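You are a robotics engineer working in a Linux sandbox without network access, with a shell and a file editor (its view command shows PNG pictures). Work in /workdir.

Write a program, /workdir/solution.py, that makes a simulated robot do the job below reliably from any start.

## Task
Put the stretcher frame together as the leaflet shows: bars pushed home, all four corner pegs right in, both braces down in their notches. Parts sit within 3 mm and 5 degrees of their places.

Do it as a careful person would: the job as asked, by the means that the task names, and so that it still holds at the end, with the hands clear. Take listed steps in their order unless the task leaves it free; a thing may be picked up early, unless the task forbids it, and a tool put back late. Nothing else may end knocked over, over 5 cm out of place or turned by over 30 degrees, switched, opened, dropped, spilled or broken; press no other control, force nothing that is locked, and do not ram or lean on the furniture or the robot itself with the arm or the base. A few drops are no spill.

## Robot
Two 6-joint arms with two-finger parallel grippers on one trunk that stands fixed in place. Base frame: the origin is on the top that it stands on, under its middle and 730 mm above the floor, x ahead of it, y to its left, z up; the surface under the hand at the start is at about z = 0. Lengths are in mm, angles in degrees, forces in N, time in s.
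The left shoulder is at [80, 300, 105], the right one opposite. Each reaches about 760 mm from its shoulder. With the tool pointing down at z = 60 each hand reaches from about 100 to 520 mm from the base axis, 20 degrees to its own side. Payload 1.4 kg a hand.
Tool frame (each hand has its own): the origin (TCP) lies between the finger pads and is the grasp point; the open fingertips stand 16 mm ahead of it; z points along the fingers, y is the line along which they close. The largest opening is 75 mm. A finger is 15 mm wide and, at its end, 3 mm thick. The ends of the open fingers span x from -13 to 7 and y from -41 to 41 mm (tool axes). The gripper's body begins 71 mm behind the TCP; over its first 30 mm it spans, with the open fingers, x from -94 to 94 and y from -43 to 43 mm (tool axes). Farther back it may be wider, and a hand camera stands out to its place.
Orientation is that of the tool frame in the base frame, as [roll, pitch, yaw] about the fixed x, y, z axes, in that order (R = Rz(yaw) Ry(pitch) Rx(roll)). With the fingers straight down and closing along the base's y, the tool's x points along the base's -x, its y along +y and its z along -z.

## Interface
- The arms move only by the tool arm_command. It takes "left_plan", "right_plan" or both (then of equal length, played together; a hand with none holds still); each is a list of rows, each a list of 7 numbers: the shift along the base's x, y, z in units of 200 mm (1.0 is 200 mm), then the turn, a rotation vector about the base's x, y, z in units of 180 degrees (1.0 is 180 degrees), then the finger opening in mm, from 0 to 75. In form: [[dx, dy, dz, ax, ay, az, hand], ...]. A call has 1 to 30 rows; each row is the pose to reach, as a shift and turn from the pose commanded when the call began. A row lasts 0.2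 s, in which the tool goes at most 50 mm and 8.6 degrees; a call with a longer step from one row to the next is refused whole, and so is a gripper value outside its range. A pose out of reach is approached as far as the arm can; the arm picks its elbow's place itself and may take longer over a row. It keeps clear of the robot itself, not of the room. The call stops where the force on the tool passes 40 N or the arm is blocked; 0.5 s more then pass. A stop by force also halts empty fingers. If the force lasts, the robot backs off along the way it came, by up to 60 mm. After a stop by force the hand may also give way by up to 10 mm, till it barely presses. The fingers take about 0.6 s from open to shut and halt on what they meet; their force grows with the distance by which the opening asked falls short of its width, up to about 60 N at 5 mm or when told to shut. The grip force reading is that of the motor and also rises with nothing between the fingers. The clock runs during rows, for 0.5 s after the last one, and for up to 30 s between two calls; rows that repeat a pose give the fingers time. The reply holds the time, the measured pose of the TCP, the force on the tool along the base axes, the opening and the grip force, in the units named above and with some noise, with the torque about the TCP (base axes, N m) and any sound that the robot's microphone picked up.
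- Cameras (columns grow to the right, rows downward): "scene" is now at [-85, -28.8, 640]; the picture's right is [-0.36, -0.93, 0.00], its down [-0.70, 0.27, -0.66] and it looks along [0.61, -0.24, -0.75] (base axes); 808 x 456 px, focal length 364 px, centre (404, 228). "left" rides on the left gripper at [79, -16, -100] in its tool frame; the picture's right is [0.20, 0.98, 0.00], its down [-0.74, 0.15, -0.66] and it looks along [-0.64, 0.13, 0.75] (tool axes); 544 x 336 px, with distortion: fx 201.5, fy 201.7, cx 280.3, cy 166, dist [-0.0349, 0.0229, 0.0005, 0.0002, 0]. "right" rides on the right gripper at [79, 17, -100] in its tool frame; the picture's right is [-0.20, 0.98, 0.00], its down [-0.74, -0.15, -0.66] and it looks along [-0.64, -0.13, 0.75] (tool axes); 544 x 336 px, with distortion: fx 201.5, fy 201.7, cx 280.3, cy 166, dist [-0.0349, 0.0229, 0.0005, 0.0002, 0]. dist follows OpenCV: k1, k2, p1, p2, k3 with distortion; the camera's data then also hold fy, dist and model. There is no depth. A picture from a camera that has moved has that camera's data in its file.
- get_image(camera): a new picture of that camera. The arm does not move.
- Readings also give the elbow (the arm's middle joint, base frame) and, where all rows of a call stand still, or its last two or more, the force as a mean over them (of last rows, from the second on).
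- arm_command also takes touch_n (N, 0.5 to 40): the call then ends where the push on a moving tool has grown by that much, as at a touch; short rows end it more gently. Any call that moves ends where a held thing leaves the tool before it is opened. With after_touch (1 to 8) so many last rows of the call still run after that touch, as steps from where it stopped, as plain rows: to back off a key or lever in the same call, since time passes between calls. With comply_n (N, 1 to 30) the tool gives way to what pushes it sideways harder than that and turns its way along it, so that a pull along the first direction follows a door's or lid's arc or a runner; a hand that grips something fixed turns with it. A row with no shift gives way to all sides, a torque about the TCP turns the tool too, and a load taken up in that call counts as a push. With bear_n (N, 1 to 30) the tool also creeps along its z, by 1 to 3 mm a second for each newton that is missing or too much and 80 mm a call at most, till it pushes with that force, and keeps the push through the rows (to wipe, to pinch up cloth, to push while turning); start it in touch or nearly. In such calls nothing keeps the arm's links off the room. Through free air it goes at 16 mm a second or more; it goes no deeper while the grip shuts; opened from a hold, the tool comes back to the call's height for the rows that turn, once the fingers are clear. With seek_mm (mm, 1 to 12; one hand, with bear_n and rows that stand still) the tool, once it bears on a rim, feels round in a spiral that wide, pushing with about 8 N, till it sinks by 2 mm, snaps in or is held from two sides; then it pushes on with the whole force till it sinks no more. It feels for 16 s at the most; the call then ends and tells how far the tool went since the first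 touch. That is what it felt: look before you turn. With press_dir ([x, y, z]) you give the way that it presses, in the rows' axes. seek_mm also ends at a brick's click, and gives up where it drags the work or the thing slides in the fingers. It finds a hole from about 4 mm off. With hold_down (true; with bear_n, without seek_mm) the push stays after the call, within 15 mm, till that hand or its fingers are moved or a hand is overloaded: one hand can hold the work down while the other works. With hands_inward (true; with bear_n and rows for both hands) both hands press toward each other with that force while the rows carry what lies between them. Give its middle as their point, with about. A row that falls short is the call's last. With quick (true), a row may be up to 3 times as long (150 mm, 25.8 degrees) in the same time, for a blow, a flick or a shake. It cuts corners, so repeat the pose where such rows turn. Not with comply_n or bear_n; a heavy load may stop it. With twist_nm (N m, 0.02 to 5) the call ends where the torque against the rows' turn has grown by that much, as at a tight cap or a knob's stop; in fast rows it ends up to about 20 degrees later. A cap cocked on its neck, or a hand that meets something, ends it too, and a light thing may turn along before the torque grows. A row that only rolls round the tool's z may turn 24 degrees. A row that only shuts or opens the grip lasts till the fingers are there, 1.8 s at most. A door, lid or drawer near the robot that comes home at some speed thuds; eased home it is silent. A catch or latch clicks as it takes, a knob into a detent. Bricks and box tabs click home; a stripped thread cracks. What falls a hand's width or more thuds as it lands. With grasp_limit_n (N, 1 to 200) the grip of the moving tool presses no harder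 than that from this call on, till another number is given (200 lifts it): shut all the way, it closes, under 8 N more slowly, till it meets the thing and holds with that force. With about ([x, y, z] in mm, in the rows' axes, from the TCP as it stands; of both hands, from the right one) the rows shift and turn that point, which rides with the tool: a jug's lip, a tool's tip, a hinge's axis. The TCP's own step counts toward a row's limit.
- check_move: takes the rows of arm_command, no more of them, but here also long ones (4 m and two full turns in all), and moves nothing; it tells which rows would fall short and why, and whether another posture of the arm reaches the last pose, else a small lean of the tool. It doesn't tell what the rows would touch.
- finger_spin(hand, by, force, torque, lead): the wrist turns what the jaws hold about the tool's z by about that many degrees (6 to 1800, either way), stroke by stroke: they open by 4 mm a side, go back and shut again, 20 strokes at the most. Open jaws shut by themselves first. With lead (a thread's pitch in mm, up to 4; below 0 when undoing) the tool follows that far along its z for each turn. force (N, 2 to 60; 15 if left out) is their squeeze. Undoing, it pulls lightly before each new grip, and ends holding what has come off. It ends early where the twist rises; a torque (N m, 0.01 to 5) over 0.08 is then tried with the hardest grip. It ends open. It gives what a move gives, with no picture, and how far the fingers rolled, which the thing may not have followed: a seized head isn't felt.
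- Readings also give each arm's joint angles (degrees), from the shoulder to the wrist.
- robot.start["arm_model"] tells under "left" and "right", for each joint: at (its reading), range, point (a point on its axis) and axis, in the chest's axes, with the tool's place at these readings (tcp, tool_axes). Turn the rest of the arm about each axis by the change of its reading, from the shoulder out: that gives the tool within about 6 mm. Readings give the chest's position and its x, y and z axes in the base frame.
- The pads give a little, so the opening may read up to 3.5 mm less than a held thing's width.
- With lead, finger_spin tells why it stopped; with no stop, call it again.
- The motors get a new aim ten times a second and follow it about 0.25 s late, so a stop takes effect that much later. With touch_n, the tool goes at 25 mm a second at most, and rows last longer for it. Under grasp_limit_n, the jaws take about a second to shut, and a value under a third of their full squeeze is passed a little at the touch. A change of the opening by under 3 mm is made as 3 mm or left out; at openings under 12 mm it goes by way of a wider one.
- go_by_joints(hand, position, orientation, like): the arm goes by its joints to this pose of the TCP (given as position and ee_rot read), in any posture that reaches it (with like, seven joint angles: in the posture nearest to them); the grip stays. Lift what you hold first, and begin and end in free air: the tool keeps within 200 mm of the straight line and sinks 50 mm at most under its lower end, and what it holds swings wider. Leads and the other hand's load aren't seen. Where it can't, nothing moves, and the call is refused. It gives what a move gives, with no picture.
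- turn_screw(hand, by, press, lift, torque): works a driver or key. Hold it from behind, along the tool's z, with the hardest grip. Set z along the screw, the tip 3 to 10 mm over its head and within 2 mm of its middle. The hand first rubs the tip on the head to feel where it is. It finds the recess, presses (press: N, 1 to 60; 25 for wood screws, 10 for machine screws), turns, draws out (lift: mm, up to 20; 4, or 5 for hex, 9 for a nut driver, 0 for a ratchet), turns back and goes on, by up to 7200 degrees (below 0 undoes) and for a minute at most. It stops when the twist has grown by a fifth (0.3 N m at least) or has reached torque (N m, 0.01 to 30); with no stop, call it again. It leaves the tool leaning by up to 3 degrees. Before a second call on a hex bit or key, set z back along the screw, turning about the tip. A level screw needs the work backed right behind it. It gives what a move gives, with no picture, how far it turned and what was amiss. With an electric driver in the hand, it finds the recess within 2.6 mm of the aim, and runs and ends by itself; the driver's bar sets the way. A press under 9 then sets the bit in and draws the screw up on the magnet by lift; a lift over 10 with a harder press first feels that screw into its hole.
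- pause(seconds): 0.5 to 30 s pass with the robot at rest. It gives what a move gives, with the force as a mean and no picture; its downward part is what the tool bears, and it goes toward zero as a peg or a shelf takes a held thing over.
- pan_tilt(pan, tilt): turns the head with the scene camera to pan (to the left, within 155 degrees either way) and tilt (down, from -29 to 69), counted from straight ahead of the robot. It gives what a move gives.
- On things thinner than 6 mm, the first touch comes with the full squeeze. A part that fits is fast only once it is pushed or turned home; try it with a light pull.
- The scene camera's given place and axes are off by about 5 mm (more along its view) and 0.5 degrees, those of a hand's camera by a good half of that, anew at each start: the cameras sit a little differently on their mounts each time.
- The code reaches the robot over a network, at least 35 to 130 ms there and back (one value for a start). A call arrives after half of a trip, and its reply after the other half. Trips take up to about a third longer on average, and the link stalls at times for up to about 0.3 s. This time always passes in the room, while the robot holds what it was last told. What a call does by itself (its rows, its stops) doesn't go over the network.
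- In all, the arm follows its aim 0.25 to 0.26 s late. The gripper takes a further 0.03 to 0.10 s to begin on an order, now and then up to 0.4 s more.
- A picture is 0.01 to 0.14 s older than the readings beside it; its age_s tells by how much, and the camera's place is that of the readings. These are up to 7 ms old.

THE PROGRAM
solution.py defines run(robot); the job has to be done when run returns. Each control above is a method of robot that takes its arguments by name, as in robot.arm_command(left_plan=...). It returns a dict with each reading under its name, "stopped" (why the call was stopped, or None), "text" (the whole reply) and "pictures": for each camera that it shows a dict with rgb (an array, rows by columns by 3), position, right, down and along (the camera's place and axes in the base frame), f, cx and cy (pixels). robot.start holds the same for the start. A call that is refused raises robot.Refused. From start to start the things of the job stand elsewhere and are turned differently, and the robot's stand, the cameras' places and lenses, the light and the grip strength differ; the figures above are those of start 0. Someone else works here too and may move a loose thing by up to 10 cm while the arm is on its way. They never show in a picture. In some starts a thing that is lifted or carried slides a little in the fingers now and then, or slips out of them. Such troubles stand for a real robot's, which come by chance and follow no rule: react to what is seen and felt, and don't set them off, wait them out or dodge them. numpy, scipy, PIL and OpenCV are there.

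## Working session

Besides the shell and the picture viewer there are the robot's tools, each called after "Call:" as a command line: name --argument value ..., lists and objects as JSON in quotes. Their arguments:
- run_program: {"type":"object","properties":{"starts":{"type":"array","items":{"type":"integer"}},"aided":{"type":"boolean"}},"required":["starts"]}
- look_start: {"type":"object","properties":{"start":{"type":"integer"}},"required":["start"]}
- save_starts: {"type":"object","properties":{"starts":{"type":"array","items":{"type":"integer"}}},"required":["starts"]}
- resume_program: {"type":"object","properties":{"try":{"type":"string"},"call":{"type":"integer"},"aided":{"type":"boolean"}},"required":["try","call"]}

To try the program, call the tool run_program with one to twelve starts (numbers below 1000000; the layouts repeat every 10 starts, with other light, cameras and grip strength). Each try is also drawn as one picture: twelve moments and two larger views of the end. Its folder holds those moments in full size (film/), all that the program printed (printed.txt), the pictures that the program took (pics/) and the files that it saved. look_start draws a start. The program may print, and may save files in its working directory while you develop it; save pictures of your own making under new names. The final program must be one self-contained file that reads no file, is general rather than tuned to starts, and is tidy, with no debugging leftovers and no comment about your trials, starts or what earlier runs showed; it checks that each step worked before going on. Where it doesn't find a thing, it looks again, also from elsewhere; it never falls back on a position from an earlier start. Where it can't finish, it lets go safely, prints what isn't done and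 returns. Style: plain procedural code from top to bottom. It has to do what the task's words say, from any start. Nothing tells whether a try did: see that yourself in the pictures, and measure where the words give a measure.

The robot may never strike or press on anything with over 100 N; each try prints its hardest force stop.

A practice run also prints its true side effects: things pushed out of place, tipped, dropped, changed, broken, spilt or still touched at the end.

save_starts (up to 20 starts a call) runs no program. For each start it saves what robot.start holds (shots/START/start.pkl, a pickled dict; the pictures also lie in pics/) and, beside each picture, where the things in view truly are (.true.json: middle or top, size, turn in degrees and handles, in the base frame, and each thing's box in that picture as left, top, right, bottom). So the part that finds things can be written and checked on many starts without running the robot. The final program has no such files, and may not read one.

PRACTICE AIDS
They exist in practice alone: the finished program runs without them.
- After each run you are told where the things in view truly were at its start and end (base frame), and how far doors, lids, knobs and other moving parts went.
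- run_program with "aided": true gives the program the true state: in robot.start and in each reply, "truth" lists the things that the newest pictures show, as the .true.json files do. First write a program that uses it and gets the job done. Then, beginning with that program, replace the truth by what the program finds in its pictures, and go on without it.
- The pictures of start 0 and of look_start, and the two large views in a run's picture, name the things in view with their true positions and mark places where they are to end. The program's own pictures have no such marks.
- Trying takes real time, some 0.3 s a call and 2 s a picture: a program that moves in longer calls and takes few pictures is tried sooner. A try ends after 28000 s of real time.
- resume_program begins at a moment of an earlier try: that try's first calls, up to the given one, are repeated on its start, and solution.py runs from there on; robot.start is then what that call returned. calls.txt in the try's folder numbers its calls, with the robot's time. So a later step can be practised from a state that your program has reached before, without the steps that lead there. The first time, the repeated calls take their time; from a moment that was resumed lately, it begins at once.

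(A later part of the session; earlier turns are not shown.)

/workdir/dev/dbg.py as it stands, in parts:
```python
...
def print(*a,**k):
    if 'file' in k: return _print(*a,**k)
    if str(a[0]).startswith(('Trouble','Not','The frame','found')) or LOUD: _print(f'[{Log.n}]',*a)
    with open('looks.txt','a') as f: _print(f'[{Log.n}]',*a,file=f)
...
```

```bash
cd /workdir; cat runs/047_start93/printed.txt; grep -n "" runs/047_start93/looks.txt | sed -n 1,140p | cut -c1-220
```

```text
[16] Trouble: the short bar isn't where it was
[27] found S0 [355.3 -78.1   2. ] -> [ 396.  -115.3    2.3] 12.0 [-88.1 187.2 188.2 188.2 188.2]
[155] Trouble: the long bar isn't where it was
[166] found A [ 237.2 -368.7  -91. ] -> [ 240.9 -303.4  -89.9] 12.0 [-88.2 -61.9 -81.1 -51.7  99.4  98.7  99.   98.5]
[714] The frame is together.
1:  [8] look [-5.2 10.7 -0.5  1.5  3.3 -0.3] bd:54/1.0 B:140/0.9 A:23/0.9 S1:100/1.0 sb:117/0.9
2:  [10] look [-1.4  0.1  1.9 -0.2  0.4  0. ] bd:43/1.0 B:132/1.0 A:72/1.0 S1:118/0.9 sb:100/1.0
3:  [12] look [ 1.7 -2.2  1.9  0.  -0.4 -0.4] A:69/1.0 S0:172/1.0 lb:156/1.0 S1:123/1.0 sb:26/1.0 h:51/1.0 p0:18/1.0 p1:29/1.0
4:  [14] look [-1.3 -2.1  0.  -0.6 -0.   0.3] bd:79/1.0 S0:97/1.0 lb:158/1.0 h:37/0.9
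5:[14] STEP a short bar isn't home
6:  [16] look [-0.2 -1.5 -0.9 -0.4  0.4 -0. ] bd:39/0.9 A:206/1.0 S0:158/0.0 lb:130/1.0 S1:33/1.0 h:57/1.0 p0:14/1.0 p1:25/1.0 p2:28/1.0 p3:36/1.0
7:  [16] look [-0.2 -1.5 -0.9 -0.4  0.4 -0. ] bd:39/0.9 A:206/1.0 S0:158/0.0 lb:130/1.0 S1:33/1.0 h:57/1.0 p0:14/0.9 p1:25/1.0 p2:28/1.0 p3:36/1.0
8:  [16] look [-0.2 -1.5 -0.9 -0.4  0.4 -0. ] bd:39/0.9 A:206/1.0 S0:157/0.0 lb:130/1.0 S1:33/1.0 h:57/1.0 p0:14/0.9 p1:25/1.0 p2:28/1.0 p3:36/1.0
9:  [16] look [-0.2 -1.5 -0.9 -0.4  0.4 -0. ] bd:39/0.9 A:206/1.0 S0:157/0.0 lb:130/1.0 S1:33/1.0 h:57/1.0 p0:14/0.9 p1:25/1.0 p2:28/1.0 p3:36/1.0
10:[16] Trouble: the short bar isn't where it was
11:[27] found S0 [355.3 -78.1   2. ] -> [ 396.  -115.3    2.3] 12.0 [-88.1 187.2 188.2 188.2 188.2]
12:  [29] look [-0.9  0.6 -0.9  0.3  0.3 -0.3] bd:62/1.0 B:163/0.9 S1:118/1.0 sb:111/0.8
13:  [31] look [ 0.3 -0.8  0.1  0.1  0.  -0.1] bd:43/1.0 B:138/1.0 A:73/1.0 S0:48/1.0 S1:112/1.0 sb:109/1.0
14:  [33] look [ 0.2 -0.5  0.3  0.1 -0.1  0. ] A:55/1.0 S0:126/1.0 lb:169/1.0 S1:113/1.0 sb:19/0.9 h:54/1.0 p0:18/1.0 p1:28/1.0
15:  [35] look [-1.3  0.6 -0.  -0.   0.1 -0.1] bd:76/1.0 S0:113/1.0 lb:155/0.9 h:39/0.9 p3:15/1.0
16:[35] STEP a short bar isn't home
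17:  [37] look [-0.  -0.1 -0.4 -0.1 -0.   0.1] A:88/0.9 S0:209/1.0 lb:150/1.0 S1:29/1.0 h:74/1.0 p0:23/1.0 p1:35/1.0
18:  [42] look [ 0.3  0.3 -0.1  0.1  0.1  0. ] A:82/1.0 S0:178/1.0 lb:152/1.0 S1:21/1.0 h:62/1.0 p0:21/1.0 p1:20/1.0
19:  [44] look [ 0.8 -0.3  0.6 -0.2 -0.1 -0. ] A:84/1.0 S0:165/1.0 lb:166/1.0 S1:14/1.0 h:47/1.0 p0:20/1.0
20:  [47] look [ 1.   0.7 -0.   0.3 -0.1 -0.1] A:76/0.9 S0:169/1.0 lb:165/1.0 h:40/1.0 p0:20/1.0
21:  [49] look [-0.   0.2  0.2 -0.   0.1  0. ] A:77/1.0 S0:130/1.0 lb:190/1.0 h:41/1.0 p0:20/1.0
22:  [51] look [ 0.   0.1 -0.2  0.1 -0.   0. ] A:83/0.9 S0:126/0.9 lb:162/1.0 S1:33/0.9 h:82/1.0 p0:25/1.0 p1:33/1.0
23:  [53] look [-0.5 -0.4 -0.7 -0.2 -0.1  0. ] B:17/0.9 A:138/1.0 S0:128/0.9 lb:182/1.0 S1:82/1.0 sb:23/1.0 h:34/1.0
24:  [60] look [-0.4 -0.  -0.2  0.1  0.   0. ] A:121/1.0 S0:130/1.0 lb:165/1.0 S1:60/1.0 h:23/1.0
25:  [63] look [ 1.2 -0.1  0.6  0.  -0.3  0. ] A:118/1.0 S0:130/1.0 lb:166/1.0 S1:62/1.0 h:24/1.0
26:  [70] look [-1.  -0.  -0.7 -0.   0.2  0.1] A:101/1.0 S0:128/1.0 lb:134/1.0 S1:47/1.0 h:15/0.9
27:  [76] look [ 0.5  0.1 -0.2  0.  -0.1 -0. ] A:95/1.0 S0:130/1.0 lb:129/1.0 S1:49/1.0 h:15/0.9
28:  [82] look [ 0.3  0.3  0.6  0.1 -0.2 -0.1] A:119/1.0 S0:130/1.0 lb:137/1.0 S1:48/1.0 h:15/0.9
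29:  [88] look [-0.8 -0.  -0.2 -0.   0.2  0.1] A:121/1.0 S0:130/1.0 lb:134/1.0 S1:50/1.0 h:14/0.9
30:  [93] look [ 0.5 -0.4 -0.5  0.  -0.2 -0. ] B:17/0.9 A:142/1.0 S0:157/1.0 lb:174/1.0 S1:78/1.0 sb:22/1.0 h:35/1.0
31:  [95] look [ 0.6  0.1  0.2 -0.1 -0.1  0. ] S0:108/1.0 lb:157/1.0 S1:40/1.0
32:  [100] look [-0.2 -0.9 -0.4 -0.  -0.1 -0.1] S0:107/1.0 lb:139/0.9 S1:24/1.0
33:  [102] look [-1.   0.3 -0.6  0.1  0.3  0. ] S0:105/1.0 lb:137/0.9 S1:19/0.9
34:  [109] look [-0.4  0.   0.2 -0.   0.   0. ] S0:109/1.0 lb:123/1.0
35:  [115] look [ 0.  -0.1 -0.2 -0.1 -0.  -0. ] S0:112/1.0 lb:121/1.0 S1:13/1.0
36:  [120] look [ 0.6 -0.8 -0.2 -0.  -0.1  0. ] bd:27/1.0 B:70/1.0 A:254/1.0 S0:121/1.0 lb:118/1.0 S1:168/1.0 sb:85/1.0 h:14/0.9
37:  [122] look [ 0.6 -0.2  1.1 -0.1  0.1 -0.2] bd:31/1.0 B:123/1.0 A:148/1.0 S0:173/1.0 S1:157/1.0 sb:148/1.0
38:[122] frame A [ 240.3 -303.8  -90. ] S0 [1.04, 4.09, 0.58]
39:  [124] look [-0.3 -0.1 -0.6 -0.   0.3  0.1] bd:66/1.0 A:77/1.0 S0:296/1.0 lb:104/1.0
40:  [126] look [-0.7 -0.5  0.1 -0.3  0.1  0. ] bd:56/1.0 A:71/1.0 S0:364/1.0 lb:97/1.0
41:  [128] look [ 0.  -0.2 -0.1  0.  -0.1 -0.1] bd:52/1.0 A:54/1.0 S0:389/1.0 lb:98/1.0
42:  [130] look [ 0.1  0.3 -0.2  0.  -0.   0. ] bd:46/1.0 A:35/0.9 S0:399/1.0 lb:79/1.0
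43:  [135] look [-0.1 -0.5 -0.2 -0.1 -0.   0. ] bd:27/1.0 B:69/1.0 A:216/1.0 S0:121/1.0 lb:113/1.0 S1:168/1.0 sb:83/1.0
44:  [137] look [ 0.1  0.   0.4 -0.  -0.1 -0. ] bd:32/1.0 B:122/1.0 A:148/1.0 S0:178/1.0 S1:158/0.9 sb:147/1.0
45:[137] frame A [ 240.2 -303.8  -90. ] S0 [1.52, 2.0, -0.21]
46:  [139] look [-0.   0.2  0.7  0.  -0.   0. ] A:76/0.6 S0:101/1.0 lb:174/1.0 S1:60/1.0 h:27/1.0
47:  [141] look [ 0.1  0.4 -0.1 -0.1 -0.   0.1] A:97/0.5 S0:100/1.0 lb:155/1.0 S1:47/1.0 h:16/1.0
48:  [141] look [ 0.1  0.4 -0.1 -0.1 -0.   0. ] A:97/0.5 S0:100/1.0 lb:155/1.0 S1:47/1.0 h:16/1.0
49:  [141] look [-0.   0.4 -0.1 -0.1 -0.1  0. ] A:99/0.7 S0:99/1.0 lb:155/1.0 S1:47/1.0 h:16/1.0
50:  [143] look [-0.1  0.3 -0.1 -0.  -0.1 -0.1] A:95/0.6 S0:103/1.0 lb:145/1.0 S1:46/1.0
51:  [143] look [-0.2  0.3 -0.1 -0.  -0.1 -0.1] A:94/0.5 S0:103/1.0 lb:145/1.0 S1:46/1.0
52:  [143] look [-0.1  0.2 -0.  -0.  -0.1 -0.1] A:93/0.7 S0:104/1.0 lb:145/1.0 S1:47/1.0
53:  [150] look [-0.7  0.2 -0.7  0.   0.  -0.1] A:81/0.4 S0:113/1.0 lb:137/1.0 S1:45/1.0
54:  [150] look [-0.7  0.2 -0.7  0.   0.  -0.1] A:82/0.4 S0:113/1.0 lb:137/1.0 S1:45/1.0
55:  [150] look [-0.5  0.1 -0.7  0.   0.1 -0. ] A:51/0.4 S0:113/1.0 lb:137/1.0 S1:45/1.0
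56:  [150] look [-0.6  0.1 -0.6  0.   0.1 -0. ] S0:113/1.0 lb:137/1.0 S1:45/1.0
57:  [155] look [ 0.7 -0.  -0.1 -0.   0.1 -0. ] bd:35/1.0 B:110/1.0 A:208/0.3 S0:222/0.9 lb:36/1.0 S1:163/1.0 sb:139/1.0
58:  [155] look [ 0.7 -0.  -0.1 -0.   0.1 -0. ] bd:35/1.0 B:110/1.0 A:207/0.3 S0:222/0.9 lb:36/1.0 S1:163/1.0 sb:139/1.0
59:  [155] look [ 0.8  0.1 -0.  -0.   0.1 -0.1] bd:35/1.0 B:110/1.0 A:206/0.3 S0:222/0.9 lb:36/1.0 S1:163/1.0 sb:139/1.0
60:  [155] look [ 0.4 -0.2 -0.4 -0.  -0.1 -0. ] bd:35/1.0 B:110/1.0 A:206/0.3 S0:222/0.9 lb:36/1.0 S1:165/1.0 sb:138/1.0
61:[155] Trouble: the long bar isn't where it was
62:[166] found A [ 237.2 -368.7  -91. ] -> [ 240.9 -303.4  -89.9] 12.0 [-88.2 -61.9 -81.1 -51.7  99.4  98.7  99.   98.5]
63:  [168] look [-0.2  0.2  0.3 -0.1 -0.  -0. ] bd:79/1.0 S0:132/0.8 lb:124/1.0 h:30/0.9 p3:16/1.0
64:  [170] look [-0.4 -1.   0.1 -0.   0.1  0. ] A:75/1.0 S0:115/1.0 lb:180/1.0 S1:123/1.0 sb:24/1.0 h:52/1.0 p0:18/1.0 p1:27/1.0
65:  [172] look [ 1.1 -0.5  0.3 -0.1 -0.1 -0.1] bd:42/1.0 B:175/1.0 A:73/1.0 S0:139/1.0 S1:137/0.9 sb:133/1.0
66:  [174] look [ 0.4 -0.5  0.2  0.1 -0.1 -0.1] bd:67/1.0 B:122/1.0 S1:152/1.0 sb:74/0.8
67:[174] STEP a short bar isn't home
68:  [176] look [-0.   0.4 -0.5  0.   0.2 -0.1] bd:52/1.0 B:262/1.0 A:40/0.8 S1:157/1.0 sb:111/1.0
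69:  [179] look [ 1.  -0.2  0.3  0.1 -0.2  0. ] bd:33/1.0 B:216/1.0 A:36/0.9 S1:176/1.0 sb:116/1.0
70:  [181] look [-0.2 -0.1  0.6 -0.   0.1 -0. ] B:166/0.9 A:45/0.9 S1:166/1.0 sb:130/1.0
71:  [184] look [ 0.3  0.2 -0.1  0.   0.1  0. ] B:139/1.0 A:67/1.0 S1:165/1.0 sb:124/0.9
72:  [186] look [-0.1  0.1  0.1 -0.   0.  -0. ] B:154/1.0 A:65/1.0 S1:125/1.0 sb:132/1.0
73:  [188] look [ 0.5 -0.9 -0.4 -0.1 -0.1 -0. ] bd:56/1.0 B:276/1.0 A:38/0.8 S1:125/0.9 sb:104/1.0
74:  [190] look [ 0.1  0.5 -0.2  0.1  0.1 -0.1] B:148/1.0 A:78/1.0 S0:24/1.0 S1:123/0.9 sb:194/1.0
75:  [192] look [ 0.5 -0.3  0.6 -0.  -0.  -0.1] B:130/1.0 A:77/1.0 S1:125/1.0 sb:190/1.0
76:  [199] look [-0.2 -0.1 -0.4  0.   0.1 -0.1] B:121/1.0 A:97/1.0 S1:125/1.0 sb:166/1.0
77:  [205] look [ 0.3  0.1  0.1  0.1 -0.   0. ] B:122/1.0 A:91/1.0 S1:125/1.0 sb:167/1.0
78:  [210] look [ 0.5 -0.1 -0.2 -0.1 -0.1 -0. ] B:131/1.0 A:63/1.0 S0:22/1.0 S1:158/1.0 sb:189/1.0
79:  [212] look [ 0.7 -0.4  0.1 -0.1  0.  -0. ] B:140/1.0 S1:106/1.0 sb:197/1.0
80:  [214] look [-0.2  0.7 -0.   0.1  0.   0.1] B:114/1.0 S1:101/1.0 sb:178/1.0
81:  [216] look [-0.4 -0.2  0.1 -0.   0.   0.1] B:103/1.0 S1:103/1.0 sb:175/1.0
82:  [218] look [-0.1  0.   0.1  0.  -0.   0. ] B:99/1.0 S1:111/1.0 sb:171/1.0
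83:  [223] look [ 0.6  0.1 -0.2  0.  -0.1 -0.1] bd:33/1.0 B:118/1.0 A:188/1.0 S0:173/1.0 lb:14/1.0 S1:103/1.0 sb:146/1.0
84:  [225] look [-0.9  0.2  0.8 -0.   0.1 -0.1] bd:22/1.0 B:70/1.0 A:156/1.0 S0:122/0.9 lb:116/1.0 S1:128/1.0 sb:111/1.0 h:13/1.0
85:[225] frame A [ 240.  -303.5  -90.1] S0 [0.89, 1.5, -0.25] S1 [-0.09, -2.51, 0.04]
86:  [227] look [-0.5 -0.6  0.7 -0.1  0.2 -0.1] bd:61/1.0 B:95/1.0 A:102/1.0 S1:294/1.0 sb:115/1.0
87:  [233] look [ 0.1 -0.6 -0.3 -0.  -0.2  0.1] bd:64/1.0 B:60/1.0 A:123/1.0 S1:350/0.9 sb:106/1.0
88:  [235] look [-0.5  0.6  0.1  0.1  0.1 -0. ] bd:61/1.0 B:63/1.0 A:136/1.0 S1:353/0.9 sb:109/1.0
89:  [237] look [ 0.2  0.3  0.2  0.  -0.1  0. ] bd:53/1.0 B:62/1.0 A:139/1.0 S1:334/0.9 sb:90/1.0
90:  [242] look [ 0.5  0.2 -0.5  0.1 -0.1 -0. ] bd:34/1.0 B:119/1.0 A:136/1.0 S0:174/1.0 S1:95/1.0 sb:146/1.0
91:  [244] look [-0.8 -0.4  0.6 -0.   0.1 -0. ] bd:26/1.0 B:71/1.0 A:156/1.0 S0:124/1.0 lb:115/1.0 S1:128/1.0 sb:112/1.0
92:[244] frame A [ 239.9 -303.8  -90. ] S0 [0.81, 1.66, -0.22] S1 [-0.12, -2.35, 0.04]
93:[244] STEP the second long bar isn't home
94:[244] second [375.2 -78.3 -89. ] wide [ 506.3 -243.2]
95:  [246] look [ 0.2  2.6 -0.9  0.5  0.3 -0. ] bd:50/1.0 B:206/1.0 S1:56/1.0 sb:117/1.0
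96:  [250] look [-0.9 -0.1 -0.6  0.1  0.3  0. ] bd:49/1.0 B:142/1.0 S1:35/1.0 sb:132/1.0
97:  [254] look [ 0.4  0.2  0.1  0.1 -0.1 -0.1] bd:50/1.0 B:139/1.0 S1:34/1.0 sb:130/1.0
98:  [256] look [-0.2  0.2  0.1  0.1  0.1 -0. ] bd:49/1.0 B:145/1.0 S1:24/1.0 sb:139/1.0
99:  [263] look [ 0.3 -1.   0.9  0.   0.  -0. ] bd:49/1.0 B:150/1.0 sb:148/1.0
100:  [269] look [ 0.5 -0.3 -0.2  0.3 -0.   0. ] bd:48/1.0 B:149/1.0 sb:148/1.0
101:  [275] look [-0.1 -0.3  0.   0.1  0.1  0. ] bd:48/1.0 B:147/1.0 S1:12/1.0 sb:144/1.0
102:  [277] look [-0.4  0.6 -1.1  0.2  0.1  0.1] bd:48/1.0 B:149/1.0 sb:147/1.0
103:  [279] look [-0.1 -0.2  0.1  0.   0.  -0. ] bd:49/1.0 B:121/1.0 sb:161/1.0
104:  [281] look [ 0.   0.1  0.8  0.  -0.   0. ] bd:49/1.0 B:106/1.0 S1:65/1.0 sb:131/0.9
105:  [283] look [-0.6  0.9 -0.6  0.1  0.2  0.1] B:119/1.0 A:109/1.0 S0:24/1.0 S1:31/1.0 sb:18/0.9
106:  [290] look [ 0.2  0.5 -0.2  0.2  0.2 -0.1] B:120/1.0 A:100/1.0 S0:13/1.0 S1:32/0.9
107:  [293] look [ 1.4 -1.   0.3  0.1 -0.1 -0.2] B:122/1.0 A:95/1.0 S0:16/1.0 S1:29/1.0
108:  [295] look [ 0.2  0.   0.2  0.1 -0.  -0. ] B:121/1.0 A:94/1.0 S0:22/1.0 S1:29/0.9
109:  [300] look [ 0.  -0.2 -1.  -0.1  0.   0. ] B:139/1.0 A:106/1.0 S1:44/0.9 sb:48/1.0
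110:[300] second [-0.4 40.4  0.1] wide [0.7 2. ]
111:  [302] look [-2.8 -2.7 -1.2 -0.  -0.1 -0.2] B:430/1.0 S1:100/0.9
112:  [305] look [-0.4  0.1 -0.5  0.  -0.2  0.1] B:521/1.0 S1:82/1.0
113:  [307] look [-0.3  0.8  1.5 -0.1 -0.2  0.2] B:513/0.9 S1:52/1.0
114:  [314] look [ 0.9  1.  -0.1 -0.1 -0.1  0.2] B:507/0.9 S1:31/1.0
115:  [320] look [-0.1  0.3  0.1  0.1  0.  -0. ] B:516/0.9 S1:36/1.0
116:  [326] look [-0.1  0.2  0.1  0.1 -0.   0.1] B:512/0.9 S1:38/1.0
117:  [332] look [-0.  -0.1 -0.1 -0.1  0.1  0. ] B:510/0.9 S1:39/1.0
118:  [337] look [-0.1  0.4 -0.5 -0.  -0.   0.1] bd:48/1.0 B:117/1.0 A:137/1.0 S0:149/1.0 lb:14/1.0 S1:100/1.0 sb:153/1.0
119:  [339] look [ 0.3  0.1  0.6  0.  -0.1  0. ] bd:47/1.0 B:61/1.0 A:211/1.0 S0:106/1.0 lb:116/1.0 S1:113/1.0 sb:112/1.0 h:13/0.9
120:[339] frame A [ 240.  -303.6  -90. ] S0 [0.27, 1.66, -0.18] S1 [-0.13, -2.3, 0.13] B [-0.27, 0.74, 0.1]
121:[339] second [-0.3  0.7  0.1] wide [1.1 2.3]
122:[339] STEP a corner peg isn't in
123:  [341] look [-0.9 -0.1  0.1 -0.   0.2 -0. ] bd:47/1.0 B:61/1.0 A:198/1.0 S0:106/1.0 lb:114/1.0 S1:107/1.0 sb:112/1.0
124:  [343] look [-0.2  0.1  0.6 -0.1  0.1  0. ] bd:66/1.0 B:113/1.0 A:199/1.0 S0:143/1.0 S1:93/1.0 sb:149/1.0
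125:[343] frame A [ 240.  -303.8  -90. ] S0 [0.46, 1.92, -0.22] S1 [-0.27, -2.2, 0.1] B [-0.32, 0.73, 0.06]
126:[343] gaps [2.3 1.2 2.4 2.3] [ 0.5  0.1 -0.3  1.1] -0.3
127:  [345] look [-0.2  0.   0.1  0.1  0.1  0. ] bd:64/1.0 B:79/1.0 A:120/1.0 S1:224/1.0 sb:103/1.0
128:  [347] look [ 0.6  0.3 -0.   0.  -0.1  0.1] bd:25/1.0 B:100/1.0 A:98/1.0 S1:286/1.0 sb:96/1.0
129:  [349] look [-0.4  0.   0.1  0.   0.1 -0. ] bd:21/1.0 B:103/1.0 A:95/1.0 S1:300/1.0 sb:96/1.0
130:  [356] look [ 0.5 -0.3 -0.8 -0.1 -0.1  0.1] bd:19/1.0 B:100/1.0 A:100/1.0 S1:300/1.0 sb:64/1.0
131:  [361] look [ 0.2 -0.2 -0.3 -0.1  0.   0.1] bd:60/1.0 B:117/1.0 A:163/1.0 S0:147/1.0 S1:102/1.0 sb:146/1.0
132:  [363] look [-0.6  0.   0.1  0.1  0.1 -0. ] bd:42/1.0 B:64/1.0 A:154/1.0 S0:106/0.9 lb:115/1.0 S1:113/1.0 sb:111/1.0
133:[363] frame A [ 239.8 -303.7  -90. ] S0 [0.51, 1.57, -0.21] S1 [-0.17, -0.2, -0.1] B [-0.18, 0.95, 0.11]
134:[363] gaps [1.9 1.  0.  0.5] [ 0.5  0.2 -0.2  1.4] -0.2
135:  [365] look [-0.7  0.3  0.2 -0.   0.   0. ] bd:51/1.0 B:117/1.0 A:77/1.0 S0:203/1.0 lb:85/0.9 h:19/0.9
136:  [370] look [ 0.6 -0.1 -0.8  0.  -0.1 -0. ] bd:55/1.0 B:125/1.0 A:87/1.0 S0:257/1.0 lb:81/0.9
137:  [375] look [-0.7 -0.2 -0.1 -0.1  0.2  0.1] bd:54/1.0 B:122/1.0 A:87/1.0 S0:251/1.0 lb:82/1.0
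138:  [377] look [ 0.3  0.   1.   0.  -0.   0. ] bd:56/1.0 B:118/1.0 A:89/1.0 S0:274/1.0 lb:78/1.0
139:  [384] look [-0.3  0.1 -0.7  0.   0.1  0. ] bd:54/1.0 B:112/1.0 A:101/1.0 S0:274/1.0 lb:50/0.9
140:  [390] look [ 0.4 -0.   0.5 -0.  -0.2 -0.1] bd:55/1.0 B:112/1.0 A:100/1.0 S0:270/1.0 lb:51/1.0
```

```bash
cd /workdir; cat runs/047_start92/printed.txt; grep -n "" runs/047_start92/looks.txt | sed -n 1,140p | cut -c1-220
```

```text
[92] Trouble: the long bar isn't where it was
[103] found A [ 253.7 -311.2  -89.7] -> [ 254.4 -311.2  -89.9] 12.0 [84.5 80.3 85.3 81.  84.6 85.9 86.5 80.1]
[260] Trouble: the hand doesn't get to where it should
[505] Trouble: the hand doesn't get to where it should
[754] The frame is together.
1:  [8] look [-0.6  4.3 -0.4 -0.6  2.4  1.2] bd:54/1.0 B:143/1.0 S1:101/1.0 sb:116/1.0
2:  [10] look [ 1.1 -0.3  1.8 -0.5 -0.1  0.1] bd:50/1.0 B:128/1.0 A:83/1.0 S1:103/0.9 sb:99/1.0
3:  [12] look [ 2.6 -1.7  1.2  0.  -0.5 -0.2] A:127/1.0 S0:163/1.0 lb:156/1.0 S1:122/1.0 sb:30/1.0 h:58/1.0 p0:17/1.0 p1:26/1.0 p2:14/1.0
4:  [14] look [-0.3 -1.7  1.6 -0.4 -0.2  0.2] bd:83/1.0 S0:115/1.0 lb:154/1.0 h:36/0.8
5:[14] STEP a short bar isn't home
6:  [16] look [-0.3 -0.6 -0.4 -0.3  0.3 -0. ] bd:38/1.0 A:206/1.0 S0:158/1.0 lb:126/1.0 S1:34/1.0 h:56/0.9 p1:25/1.0 p2:28/1.0 p3:36/1.0
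7:  [21] look [ 0.1 -0.2 -0.3 -0.  -0.1  0. ] A:181/1.0 S0:179/1.0 lb:125/1.0 S1:26/1.0 h:71/1.0 p1:31/1.0 p2:36/1.0 p3:19/1.0
8:  [23] look [-0.2  0.4  0.8  0.1  0.   0.1] A:189/1.0 S0:166/1.0 lb:130/1.0 S1:18/0.9 h:62/1.0 p1:33/1.0 p2:40/1.0
9:  [30] look [ 0.  -0.2 -0.9 -0.   0.1  0. ] A:169/1.0 S0:167/1.0 lb:136/1.0 h:54/1.0 p0:13/1.0 p1:33/1.0 p2:30/1.0
10:  [32] look [ 0.   0.   0.1 -0.   0.1  0. ] A:167/1.0 S0:127/1.0 lb:155/1.0 h:65/1.0 p0:13/1.0 p1:33/1.0 p2:29/1.0
11:  [34] look [ 0.6  0.1 -0.   0.1 -0.  -0.1] bd:38/1.0 A:203/1.0 S0:123/0.9 lb:135/1.0 S1:32/1.0 h:77/0.9 p0:20/1.0 p1:25/1.0 p2:28/1.0 p3:34/1.0
12:  [36] look [-0.3 -0.4 -0.1  0.   0.  -0.1] B:24/0.9 A:166/1.0 S0:121/1.0 lb:175/1.0 S1:91/1.0 sb:27/1.0 h:29/1.0
13:  [42] look [ 0.4 -0.4  0.3 -0.1 -0.2  0. ] B:15/0.9 A:121/1.0 S0:124/1.0 lb:156/1.0 S1:62/1.0 sb:12/1.0 h:21/0.9
14:  [49] look [-0.3  0.2 -0.4  0.1  0.1  0.1] A:102/1.0 S0:127/1.0 lb:128/1.0 S1:49/1.0 h:14/0.9
15:  [52] look [ 0.4 -0.  -0.2 -0.1 -0.1 -0. ] A:103/1.0 S0:127/1.0 lb:125/1.0 S1:51/1.0
16:  [57] look [ 0.4 -0.1 -0.2 -0.  -0.2  0. ] B:24/0.9 A:147/1.0 S0:156/1.0 lb:168/1.0 S1:89/1.0 sb:29/1.0 h:31/1.0
17:  [59] look [ 0.5  0.4  0.1 -0.  -0.   0. ] S0:103/1.0 lb:157/1.0 S1:44/1.0
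18:  [61] look [-0.6 -0.4  0.  -0.1  0.2  0. ] S0:101/1.0 lb:126/0.9 S1:28/1.0
19:  [63] look [-0.2  0.4  0.2  0.2  0.1 -0.1] S0:106/1.0 lb:121/1.0 S1:22/1.0
20:  [66] look [ 0.2  0.  -0.2 -0.  -0.   0.1] S0:111/1.0 lb:113/0.8 S1:17/1.0
21:  [71] look [-0.1 -0.7 -0.  -0.   0.   0.1] bd:31/1.0 B:73/1.0 A:255/1.0 S0:131/1.0 lb:109/1.0 S1:166/1.0 sb:89/1.0
22:  [73] look [ 1.  -0.4 -0.1  0.  -0.  -0.1] bd:35/1.0 B:124/1.0 A:158/1.0 S0:201/1.0 S1:160/1.0 sb:145/1.0
23:[73] frame A [ 254.  -311.1  -89.8] S0 [2.11, 1.37, 0.23]
24:  [75] look [-0.   0.3  0.5 -0.  -0.1  0. ] A:85/0.6 S0:105/1.0 lb:171/1.0 S1:62/0.9 h:25/1.0
25:  [75] look [ 0.   0.3  0.5 -0.  -0.   0. ] A:84/0.6 S0:105/1.0 lb:171/1.0 S1:62/0.9 h:25/1.0
26:  [78] look [ 0.8 -0.2 -0.1  0.1 -0.2 -0. ] A:93/0.5 S0:100/1.0 lb:145/1.0 S1:50/1.0
27:  [78] look [ 0.7 -0.2 -0.1  0.1 -0.2 -0. ] A:93/0.3 S0:100/1.0 lb:145/1.0 S1:50/1.0
28:  [78] look [ 0.6 -0.1 -0.1  0.1 -0.3 -0.1] A:98/0.6 S0:100/1.0 lb:144/1.0 S1:50/1.0
29:  [78] look [ 0.7 -0.2  0.1  0.1 -0.1 -0. ] S0:100/1.0 lb:146/1.0 S1:50/1.0
30:  [80] look [-0.5 -0.2 -0.3 -0.1  0.1  0. ] A:97/0.5 S0:103/1.0 lb:138/1.0 S1:47/1.0
31:  [80] look [-0.5 -0.3 -0.3 -0.1  0.1  0. ] A:97/0.5 S0:104/1.0 lb:138/1.0 S1:47/1.0
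32:  [80] look [-0.6 -0.2 -0.3 -0.1  0.   0. ] A:97/0.6 S0:105/1.0 lb:138/1.0 S1:47/1.0
33:  [80] look [-0.6 -0.2 -0.2 -0.1  0.1  0. ] S0:103/1.0 lb:138/1.0 S1:47/1.0
34:  [87] look [-0.1  0.1 -0.4 -0.   0.   0.1] A:79/0.6 S0:106/1.0 lb:129/1.0 S1:45/1.0
35:  [87] look [-0.1  0.1 -0.4 -0.   0.   0.1] A:79/0.6 S0:106/1.0 lb:129/1.0 S1:45/1.0
36:  [87] look [-0.5  0.1 -0.4  0.  -0.   0. ] A:79/0.4 S0:107/1.0 lb:131/1.0 S1:45/1.0
37:  [87] look [-0.5  0.1 -0.3  0.   0.   0.1] A:79/0.4 S0:107/1.0 lb:131/1.0 S1:45/1.0
38:  [92] look [-0.3 -1.   0.3  0.1 -0.   0. ] bd:29/1.0 B:70/1.0 S0:190/0.8 lb:112/1.0 S1:168/1.0 sb:87/1.0
39:[92] Trouble: the long bar isn't where it was
40:[103] found A [ 253.7 -311.2  -89.7] -> [ 254.4 -311.2  -89.9] 12.0 [84.5 80.3 85.3 81.  84.6 85.9 86.5 80.1]
41:  [105] look [ 0.2 -1.2 -0.1 -0.   0.  -0. ] bd:52/1.0 B:91/1.0 S1:152/1.0 sb:66/0.9
42:  [107] look [-0.1  0.3 -0.2  0.1  0.2 -0. ] bd:51/1.0 B:170/1.0 A:86/1.0 S0:153/1.0 S1:123/1.0 sb:129/1.0
43:  [109] look [-0.1 -0.1  0.1  0.1 -0.1  0. ] A:121/1.0 S0:95/1.0 lb:194/1.0 S1:121/1.0 sb:28/1.0 h:58/1.0 p0:17/1.0 p1:23/1.0 p2:23/1.0
44:  [111] look [-0.3  1.1  0.5 -0.3  0.  -0. ] bd:81/1.0 S0:136/0.8 lb:110/1.0 h:31/0.8 p2:13/1.0 p3:18/1.0
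45:[111] STEP a short bar isn't home
46:  [113] look [ 0.2 -0.6 -0.1 -0.1  0.1 -0.1] bd:53/1.0 B:266/1.0 A:40/0.9 S1:204/1.0 sb:109/1.0
47:  [118] look [ 0.5  0.8  0.2  0.2 -0.1 -0. ] bd:41/1.0 B:225/0.9 A:35/0.9 S1:180/1.0 sb:118/1.0
48:  [120] look [-1.1  0.6 -0.7 -0.   0.3 -0. ] B:175/1.0 A:49/1.0 S1:165/1.0 sb:130/0.9
49:  [123] look [ 0.9 -0.5  0.3 -0.1 -0.2 -0.1] B:149/1.0 A:57/1.0 S1:166/1.0 sb:126/1.0
50:  [125] look [ 0.   0.2 -0.1 -0.   0.   0. ] B:160/1.0 A:55/0.9 S1:128/1.0 sb:134/1.0
51:  [127] look [ 0.2 -0.  -0.6  0.1  0.  -0. ] bd:58/1.0 B:279/1.0 A:35/0.9 S1:123/0.9 sb:106/1.0
52:  [129] look [-0.1  0.7  0.3  0.1  0.2 -0.1] B:153/1.0 A:62/1.0 S0:21/0.9 S1:122/0.9 sb:199/1.0
53:  [133] look [ 0.2 -0.1  0.3  0.   0.  -0. ] B:136/1.0 A:70/1.0 S1:128/1.0 sb:191/1.0
54:  [140] look [ 0.1 -0.2  0.4  0.1  0.1 -0.1] B:127/1.0 A:89/1.0 S1:127/1.0 sb:172/1.0
55:  [146] look [ 0.4  0.   0.4  0.1 -0.1  0. ] B:127/1.0 A:88/1.0 S1:128/1.0 sb:172/1.0
56:  [152] look [ 0.3 -0.   0.2 -0.  -0.  -0. ] B:127/1.0 A:83/1.0 S1:126/1.0 sb:170/1.0
57:  [158] look [ 0.   0.1  0.   0.   0.  -0. ] B:126/1.0 A:90/1.0 S1:128/1.0 sb:170/1.0
58:  [163] look [ 0.4 -0.1 -0.1 -0.1  0.1 -0. ] B:133/1.0 A:48/1.0 S0:16/0.9 S1:155/1.0 sb:190/1.0
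59:  [165] look [ 0.3 -0.2  0.2 -0.   0.1 -0.1] B:142/1.0 S1:106/1.0 sb:200/1.0
60:  [167] look [-0.6  0.2 -0.1  0.   0.1  0. ] B:114/1.0 S1:100/1.0 sb:185/1.0
61:  [169] look [-0.1  0.3 -0.3  0.1 -0.  -0. ] B:107/1.0 S1:103/1.0 sb:178/1.0
62:  [171] look [ 0.2 -0.   0.5 -0.  -0.1  0. ] B:105/1.0 S1:108/1.0 sb:174/1.0
63:  [176] look [ 0.2 -0.1 -0.2  0.  -0.1 -0.1] bd:26/1.0 B:120/1.0 A:134/1.0 S0:173/1.0 S1:98/1.0 sb:150/1.0
64:  [178] look [-0.3  0.3  0.4  0.  -0.1  0. ] bd:27/1.0 B:70/1.0 A:198/1.0 S0:121/1.0 lb:113/1.0 S1:126/1.0 sb:112/1.0
65:[178] frame A [ 253.9 -311.1  -89.7] S0 [-0.01, 1.49, 0.14] S1 [1.2, -1.88, 0.26]
66:[178] STEP the second long bar isn't home
67:[178] second [375.7 -79.4 -89.2] wide [ 507.5 -244.3]
68:  [180] look [ 0.2  2.1 -1.5  0.7  0.6  0. ] bd:46/1.0 B:119/1.0 S1:56/1.0 sb:116/1.0
69:  [184] look [-0.9  0.1 -0.7  0.1  0.5 -0. ] bd:49/1.0 B:126/1.0 S1:32/1.0 sb:137/1.0
70:  [186] look [ 0.5 -0.6  0.5 -0.   0.1 -0. ] bd:49/1.0 B:130/1.0 S1:27/1.0 sb:143/1.0
71:  [193] look [-0.1 -0.1  0.5  0.2  0.  -0.1] bd:48/1.0 B:136/1.0 S1:18/1.0 sb:150/1.0
72:  [195] look [ 0.2  0.  -0.6  0.2 -0.1  0. ] bd:48/1.0 B:136/1.0 S1:16/1.0 sb:154/1.0
73:  [197] look [-0.1 -0.1  0.1  0.1  0.   0. ] bd:50/1.0 B:110/1.0 S1:16/0.9 sb:167/1.0
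74:  [199] look [-0.   0.2  0.1  0.1  0.1 -0. ] bd:47/1.0 B:99/1.0 S1:57/1.0 sb:131/0.9
75:  [202] look [ 0.7  0.8 -1.3 -0.3  0.   0.1] B:112/0.9 A:105/1.0 S1:41/1.0 sb:15/1.0
76:  [205] look [-0.5 -0.5 -0.7 -0.   0.1 -0. ] B:114/0.9 A:95/1.0 S0:13/0.9 S1:34/0.9
77:  [212] look [0.6 0.1 0.1 0.  0.  0. ] B:123/0.9 A:94/1.0 S0:51/1.0 S1:31/1.0 sb:14/0.9
78:  [218] look [-0.1  0.7 -0.3  0.2  0.  -0. ] B:122/0.9 A:93/1.0 S0:54/1.0 S1:29/1.0 sb:14/0.9
79:  [224] look [-0.4  0.4  0.1  0.1  0.1  0. ] B:121/0.9 A:94/1.0 S0:57/1.0 S1:29/1.0 sb:13/0.9
80:  [230] look [-0.2 -0.3  0.5  0.1 -0.  -0. ] B:121/0.9 A:93/1.0 S0:51/1.0 S1:29/1.0
81:  [235] look [ 0.4  0.3  0.7  0.  -0.1  0.1] bd:18/1.0 B:127/1.0 A:104/1.0 S1:43/1.0 sb:46/1.0
82:[235] second [-1.2 43.5 -0.1] wide [0.4 2. ]
83:  [237] look [-1.7 -0.1 -1.2  0.1 -0.2  0.1] B:476/1.0 S1:97/1.0
84:  [244] look [-0.1  0.2 -0.8 -0.  -0.1  0. ] B:530/1.0 S1:95/1.0
85:  [251] look [-0.5 -0.4  0.1 -0.   0.   0.1] B:529/1.0 S1:87/1.0
86:  [254] look [ 0.1  0.   0.7 -0.  -0.2  0.1] B:505/1.0 S1:90/1.0
87:  [260] look [-0.1 -0.4 -0.4 -0.1  0.1 -0.1] B:513/1.0 S1:78/1.0
88:[260] Trouble: the hand doesn't get to where it should
89:  [264] look [-0.5 -0.3 -0.4 -0.2  0.1 -0.2] bd:75/1.0 B:125/1.0 S1:117/1.0 sb:110/0.9
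90:  [266] look [-0.1  0.7  0.1  0.1  0.1 -0. ] bd:90/1.0 B:164/1.0 A:77/1.0 S0:144/1.0 S1:120/0.9 sb:99/1.0
91:  [268] look [-0.8  0.7  0.3  0.1  0.   0.1] B:109/1.0 A:112/1.0 S0:108/1.0 lb:162/1.0 S1:180/1.0 sb:34/1.0 h:58/1.0 p0:17/1.0 p1:24/1.0 p2:22/1.0
92:  [270] look [-0.   0.3 -0.4 -0.1 -0.1 -0.1] bd:81/1.0 B:160/1.0 S0:128/0.8 lb:159/1.0 h:37/0.9
93:[270] STEP the second long bar isn't home
94:[270] second [-1.  43.6 -0.1] wide [0.8 2.2]
95:  [272] look [-0.2 -1.2 -0.8 -0.2  0.  -0.2] B:499/1.0 S1:101/1.0
96:  [277] look [ 0.4  0.3  0.2  0.  -0.1 -0. ] B:501/1.0 S1:87/1.0
97:  [279] look [ 0.2  0.1 -0.   0.   0.1  0. ] B:513/1.0 S1:51/1.0
98:  [286] look [ 0.3 -0.   0.1  0.   0.1 -0.1] B:519/1.0 S1:46/1.0
99:  [293] look [0.  0.4 0.3 0.1 0.1 0.1] B:502/1.0 S1:34/1.0
100:  [300] look [-0.3  0.  -0.5  0.   0.1 -0. ] B:508/1.0 S1:39/1.0
101:  [306] look [ 0.2  0.   0.2  0.   0.  -0. ] B:507/1.0 S1:36/1.0
102:  [312] look [-0.   0.1  0.2 -0.1  0.  -0. ] bd:58/1.0 B:115/1.0 A:150/1.0 S0:147/1.0 S1:98/1.0 sb:148/1.0
103:  [314] look [-0.4 -0.2  0.1  0.   0.  -0. ] bd:45/1.0 B:65/1.0 A:199/1.0 S0:106/1.0 lb:115/1.0 S1:106/1.0 sb:113/1.0 h:13/1.0
104:[314] frame A [ 253.5 -310.9  -89.5] S0 [-0.21, 1.18, 0.03] S1 [0.66, -2.01, 0.17] B [0.58, 0.31, 0.13]
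105:[314] second [0.6 0.3 0.1] wide [1.8 1.1]
106:[314] STEP a corner peg isn't in
107:  [316] look [-0.4 -0.  -0.3 -0.1 -0.   0.1] bd:44/1.0 B:65/1.0 A:201/1.0 S0:108/1.0 lb:115/1.0 S1:106/1.0 sb:112/1.0 h:13/1.0
108:  [318] look [-0.1 -0.3  0.3 -0.   0.1 -0. ] bd:61/1.0 B:113/1.0 A:196/1.0 S0:146/1.0 S1:96/1.0 sb:144/1.0
109:[318] frame A [ 253.5 -311.1  -89.5] S0 [-0.02, 1.32, -0.02] S1 [0.55, -1.99, 0.12] B [0.61, 0.3, 0.12]
110:[318] gaps [1.4 1.9 2.2 1.2] [-0.   0.   0.5  0. ] 0.6
111:  [320] look [-0.1 -0.2  0.1 -0.1  0.1  0.1] bd:59/1.0 B:69/1.0 A:107/1.0 S1:219/1.0 sb:107/1.0
112:  [323] look [-0.2  0.7  0.2  0.  -0.2  0.1] bd:61/1.0 B:60/1.0 A:133/1.0 S1:279/0.9 sb:102/1.0
113:  [325] look [-0.1 -0.   0.1  0.  -0.   0. ] bd:58/1.0 B:55/1.0 A:137/1.0 S1:288/0.9 sb:101/1.0
114:  [332] look [-0.4 -0.3 -0.4 -0.2  0.1 -0. ] bd:32/1.0 B:33/1.0 A:122/1.0 S1:293/1.0 sb:75/1.0
115:  [338] look [-0.2 -0.1 -0.2  0.  -0.1  0.1] bd:25/1.0 B:27/1.0 A:116/1.0 S1:293/0.8 sb:74/1.0
116:  [344] look [-0.   0.1  0.6  0.  -0.1 -0. ] bd:26/1.0 B:27/1.0 A:119/1.0 S1:296/0.8 sb:77/1.0
117:  [350] look [ 0.3  0.  -0.3  0.  -0.1 -0. ] bd:25/1.0 B:34/1.0 A:118/1.0 S1:290/0.9 sb:76/1.0
118:  [355] look [ 0.4 -0.5 -0.1 -0.1 -0.   0.1] bd:71/1.0 B:114/1.0 A:200/1.0 S0:145/1.0 S1:91/1.0 sb:149/1.0
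119:  [357] look [-0.5  0.1  0.  -0.   0.1  0. ] bd:38/1.0 B:71/1.0 A:157/1.0 S0:112/1.0 lb:110/1.0 S1:108/1.0 sb:112/1.0
120:[357] frame A [ 253.3 -310.9  -89.4] S0 [0.09, 0.83, 0.03] S1 [0.55, -0.67, -0.3] B [0.92, 0.56, 0.12]
121:[357] gaps [0.8 1.8 0.1 0.3] [0.1 0.2 0.6 0.3] 0.9
122:  [359] look [-1.2 -1.2 -0.4  0.   0.2  0.1] bd:59/1.0 B:105/1.0 A:64/1.0 S0:207/1.0 lb:99/1.0 h:18/1.0
123:  [363] look [ 0.5  0.2  0.2 -0.  -0.3  0. ] bd:48/1.0 B:129/1.0 A:61/1.0 S0:279/1.0 lb:90/0.9
124:  [365] look [-1.  -0.  -0.  -0.   0.2 -0. ] bd:43/1.0 B:134/1.0 A:54/1.0 S0:289/1.0 lb:90/0.9
125:  [372] look [ 0.4 -0.2 -0.5  0.  -0.1  0. ] bd:38/1.0 B:141/1.0 A:35/1.0 S0:285/1.0 lb:62/0.9
126:  [378] look [-0.  -0.4 -0.1 -0.   0.1  0. ] bd:39/1.0 B:141/1.0 A:45/1.0 S0:283/1.0 lb:60/1.0
127:  [380] look [-0.4  0.1 -0.1  0.1  0.  -0.1] bd:39/1.0 B:139/1.0 A:36/1.0 S0:286/1.0 lb:62/1.0
128:  [385] look [ 0.3 -0.9 -0.4 -0.1 -0.1  0. ] bd:47/1.0 B:67/1.0 A:206/1.0 S0:106/1.0 lb:112/1.0 S1:106/1.0 sb:113/1.0
129:  [387] look [-0.2 -0.4  0.3 -0.  -0.1  0.1] bd:60/1.0 B:118/1.0 A:135/1.0 S0:145/1.0 S1:96/1.0 sb:146/1.0
130:[387] frame A [ 253.2 -311.6  -89.5] S0 [0.1, -0.05, -0.13] S1 [0.54, -0.33, -0.2] B [0.27, 0.55, 0.12]
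131:[387] gaps [ 0.2 -0.  -0.   0.4] [0.1 0.2 0.5 0.3] 0.3
132:[387] peg tilt 15 48
133:  [389] look [ 0.4  0.6  0.4 -0.7  0.5  0.3] bd:65/1.0 lb:152/1.0 h:91/1.0 p0:20/1.0 p1:29/1.0 p2:20/1.0 p3:36/1.0
134:  [392] look [ 0.5  0.1 -0.8 -0.5  0.1  0.1] bd:68/1.0 lb:159/1.0 h:85/1.0 p0:17/0.9 p1:23/1.0 p2:14/1.0 p3:36/1.0
135:  [394] look [ 0.  -0.2  0.1 -0.2  0.1  0.1] bd:70/1.0 lb:164/1.0 h:81/1.0 p0:14/1.0 p1:21/1.0 p3:36/1.0
136:  [397] look [ 0.2  0.3 -0.2 -0.  -0.   0. ] bd:72/1.0 lb:108/1.0 h:64/1.0 p0:14/1.0 p1:14/1.0 p3:32/0.9
137:  [399] look [ 0.1  0.  -0.  -0.1  0.  -0. ] bd:70/1.0 lb:108/1.0 h:70/1.0 p0:14/1.0 p1:24/1.0 p2:25/1.0 p3:12/0.9
138:  [401] look [ 0.3  0.3  0.5 -0.4  0.2  0.1] bd:66/1.0 lb:93/1.0 h:96/1.0 p0:20/1.0 p1:25/1.0 p2:25/1.0 p3:24/1.0
139:  [403] look [-0.3 -1.8 -0.5 -0.1  0.1 -0. ] bd:176/0.6 B:177/1.0 A:251/1.0 S0:47/0.8 lb:100/1.0 h:51/0.9 p3:25/1.0
140:  [405] look [0.1 0.4 0.2 0.1 0.  0.2] bd:189/0.6 B:185/1.0 A:274/1.0 S0:51/0.9 lb:101/1.0 h:52/0.9 p3:23/1.0
```

```bash
cd /workdir; cat > dev/t50.py <<'EOF'
import re,sys,glob,collections
for f in sorted(glob.glob('runs/0[34]*/looks.txt')):
    if int(f[5:8])<int(sys.argv[1]): continue
    looks=collections.OrderedDict(); step={}
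    cur=''
    for l in open(f):
        m=re.match(r'\[(\d+)\] STEP (.*)',l)
        if m: cur=m[2]
        m=re.match(r'\s+\[(\d+)\] look \[.*?\](.*)',l)
        if m:
            looks.setdefault(int(m[1]),[]).append({a:(int(b),float(c)) for a,b,c in re.findall(r'(\w+):(\d+)/([\d.]+)',m[2])}); step[int(m[1])]=cur
    for n,L in looks.items():
        if len(L)>=3:
            bad=[k for k,v in L[1].items() if v[1]<=.6 and v[0]>15 and k!='bd']
            print(f[5:16],n,len(L),step[n][:22].ljust(22),' | '.join(k+' '+' '.join(f'{x[k][0]}/{x[k][1]}' if k in x else '-' for x in L) for k in bad))
EOF
python3 dev/t50.py 47; ls runs | cut -c1-3 | uniq -c | tail -22
```

```text
047_start82 187 3 the second long bar is B 96/0.5 96/0.5 99/1.0
047_start84 110 4 a short bar isn't home S1 157/0.0 157/0.0 212/0.0 212/0.0
047_start87 454 3 a corner peg isn't in  lb 36/0.5 51/0.4 30/0.9
047_start89 66 3 a short bar isn't home A 77/0.6 73/0.6 89/0.7
047_start92 78 4 a short bar isn't home A 93/0.5 93/0.3 98/0.6 -
047_start92 80 4 a short bar isn't home A 97/0.5 97/0.5 97/0.6 -
047_start92 87 4 a short bar isn't home A 79/0.6 79/0.6 79/0.4 79/0.4
047_start93 16 4 a short bar isn't home S0 158/0.0 158/0.0 157/0.0 157/0.0
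047_start93 141 3 a short bar isn't home A 97/0.5 97/0.5 99/0.7
047_start93 143 3 a short bar isn't home A 95/0.6 94/0.5 93/0.7
047_start93 150 4 a short bar isn't home A 81/0.4 82/0.4 51/0.4 -
047_start93 155 4 a short bar isn't home A 208/0.3 207/0.3 206/0.3 206/0.3
      1 026
      1 027
      1 028
      1 029
      1 030
     12 031
      1 032
     12 033
      1 034
      1 035
      1 036
      1 037
      1 038
      1 039
      1 040
      1 041
      1 042
      1 043
      1 044
      1 045
      1 046
     12 047
```

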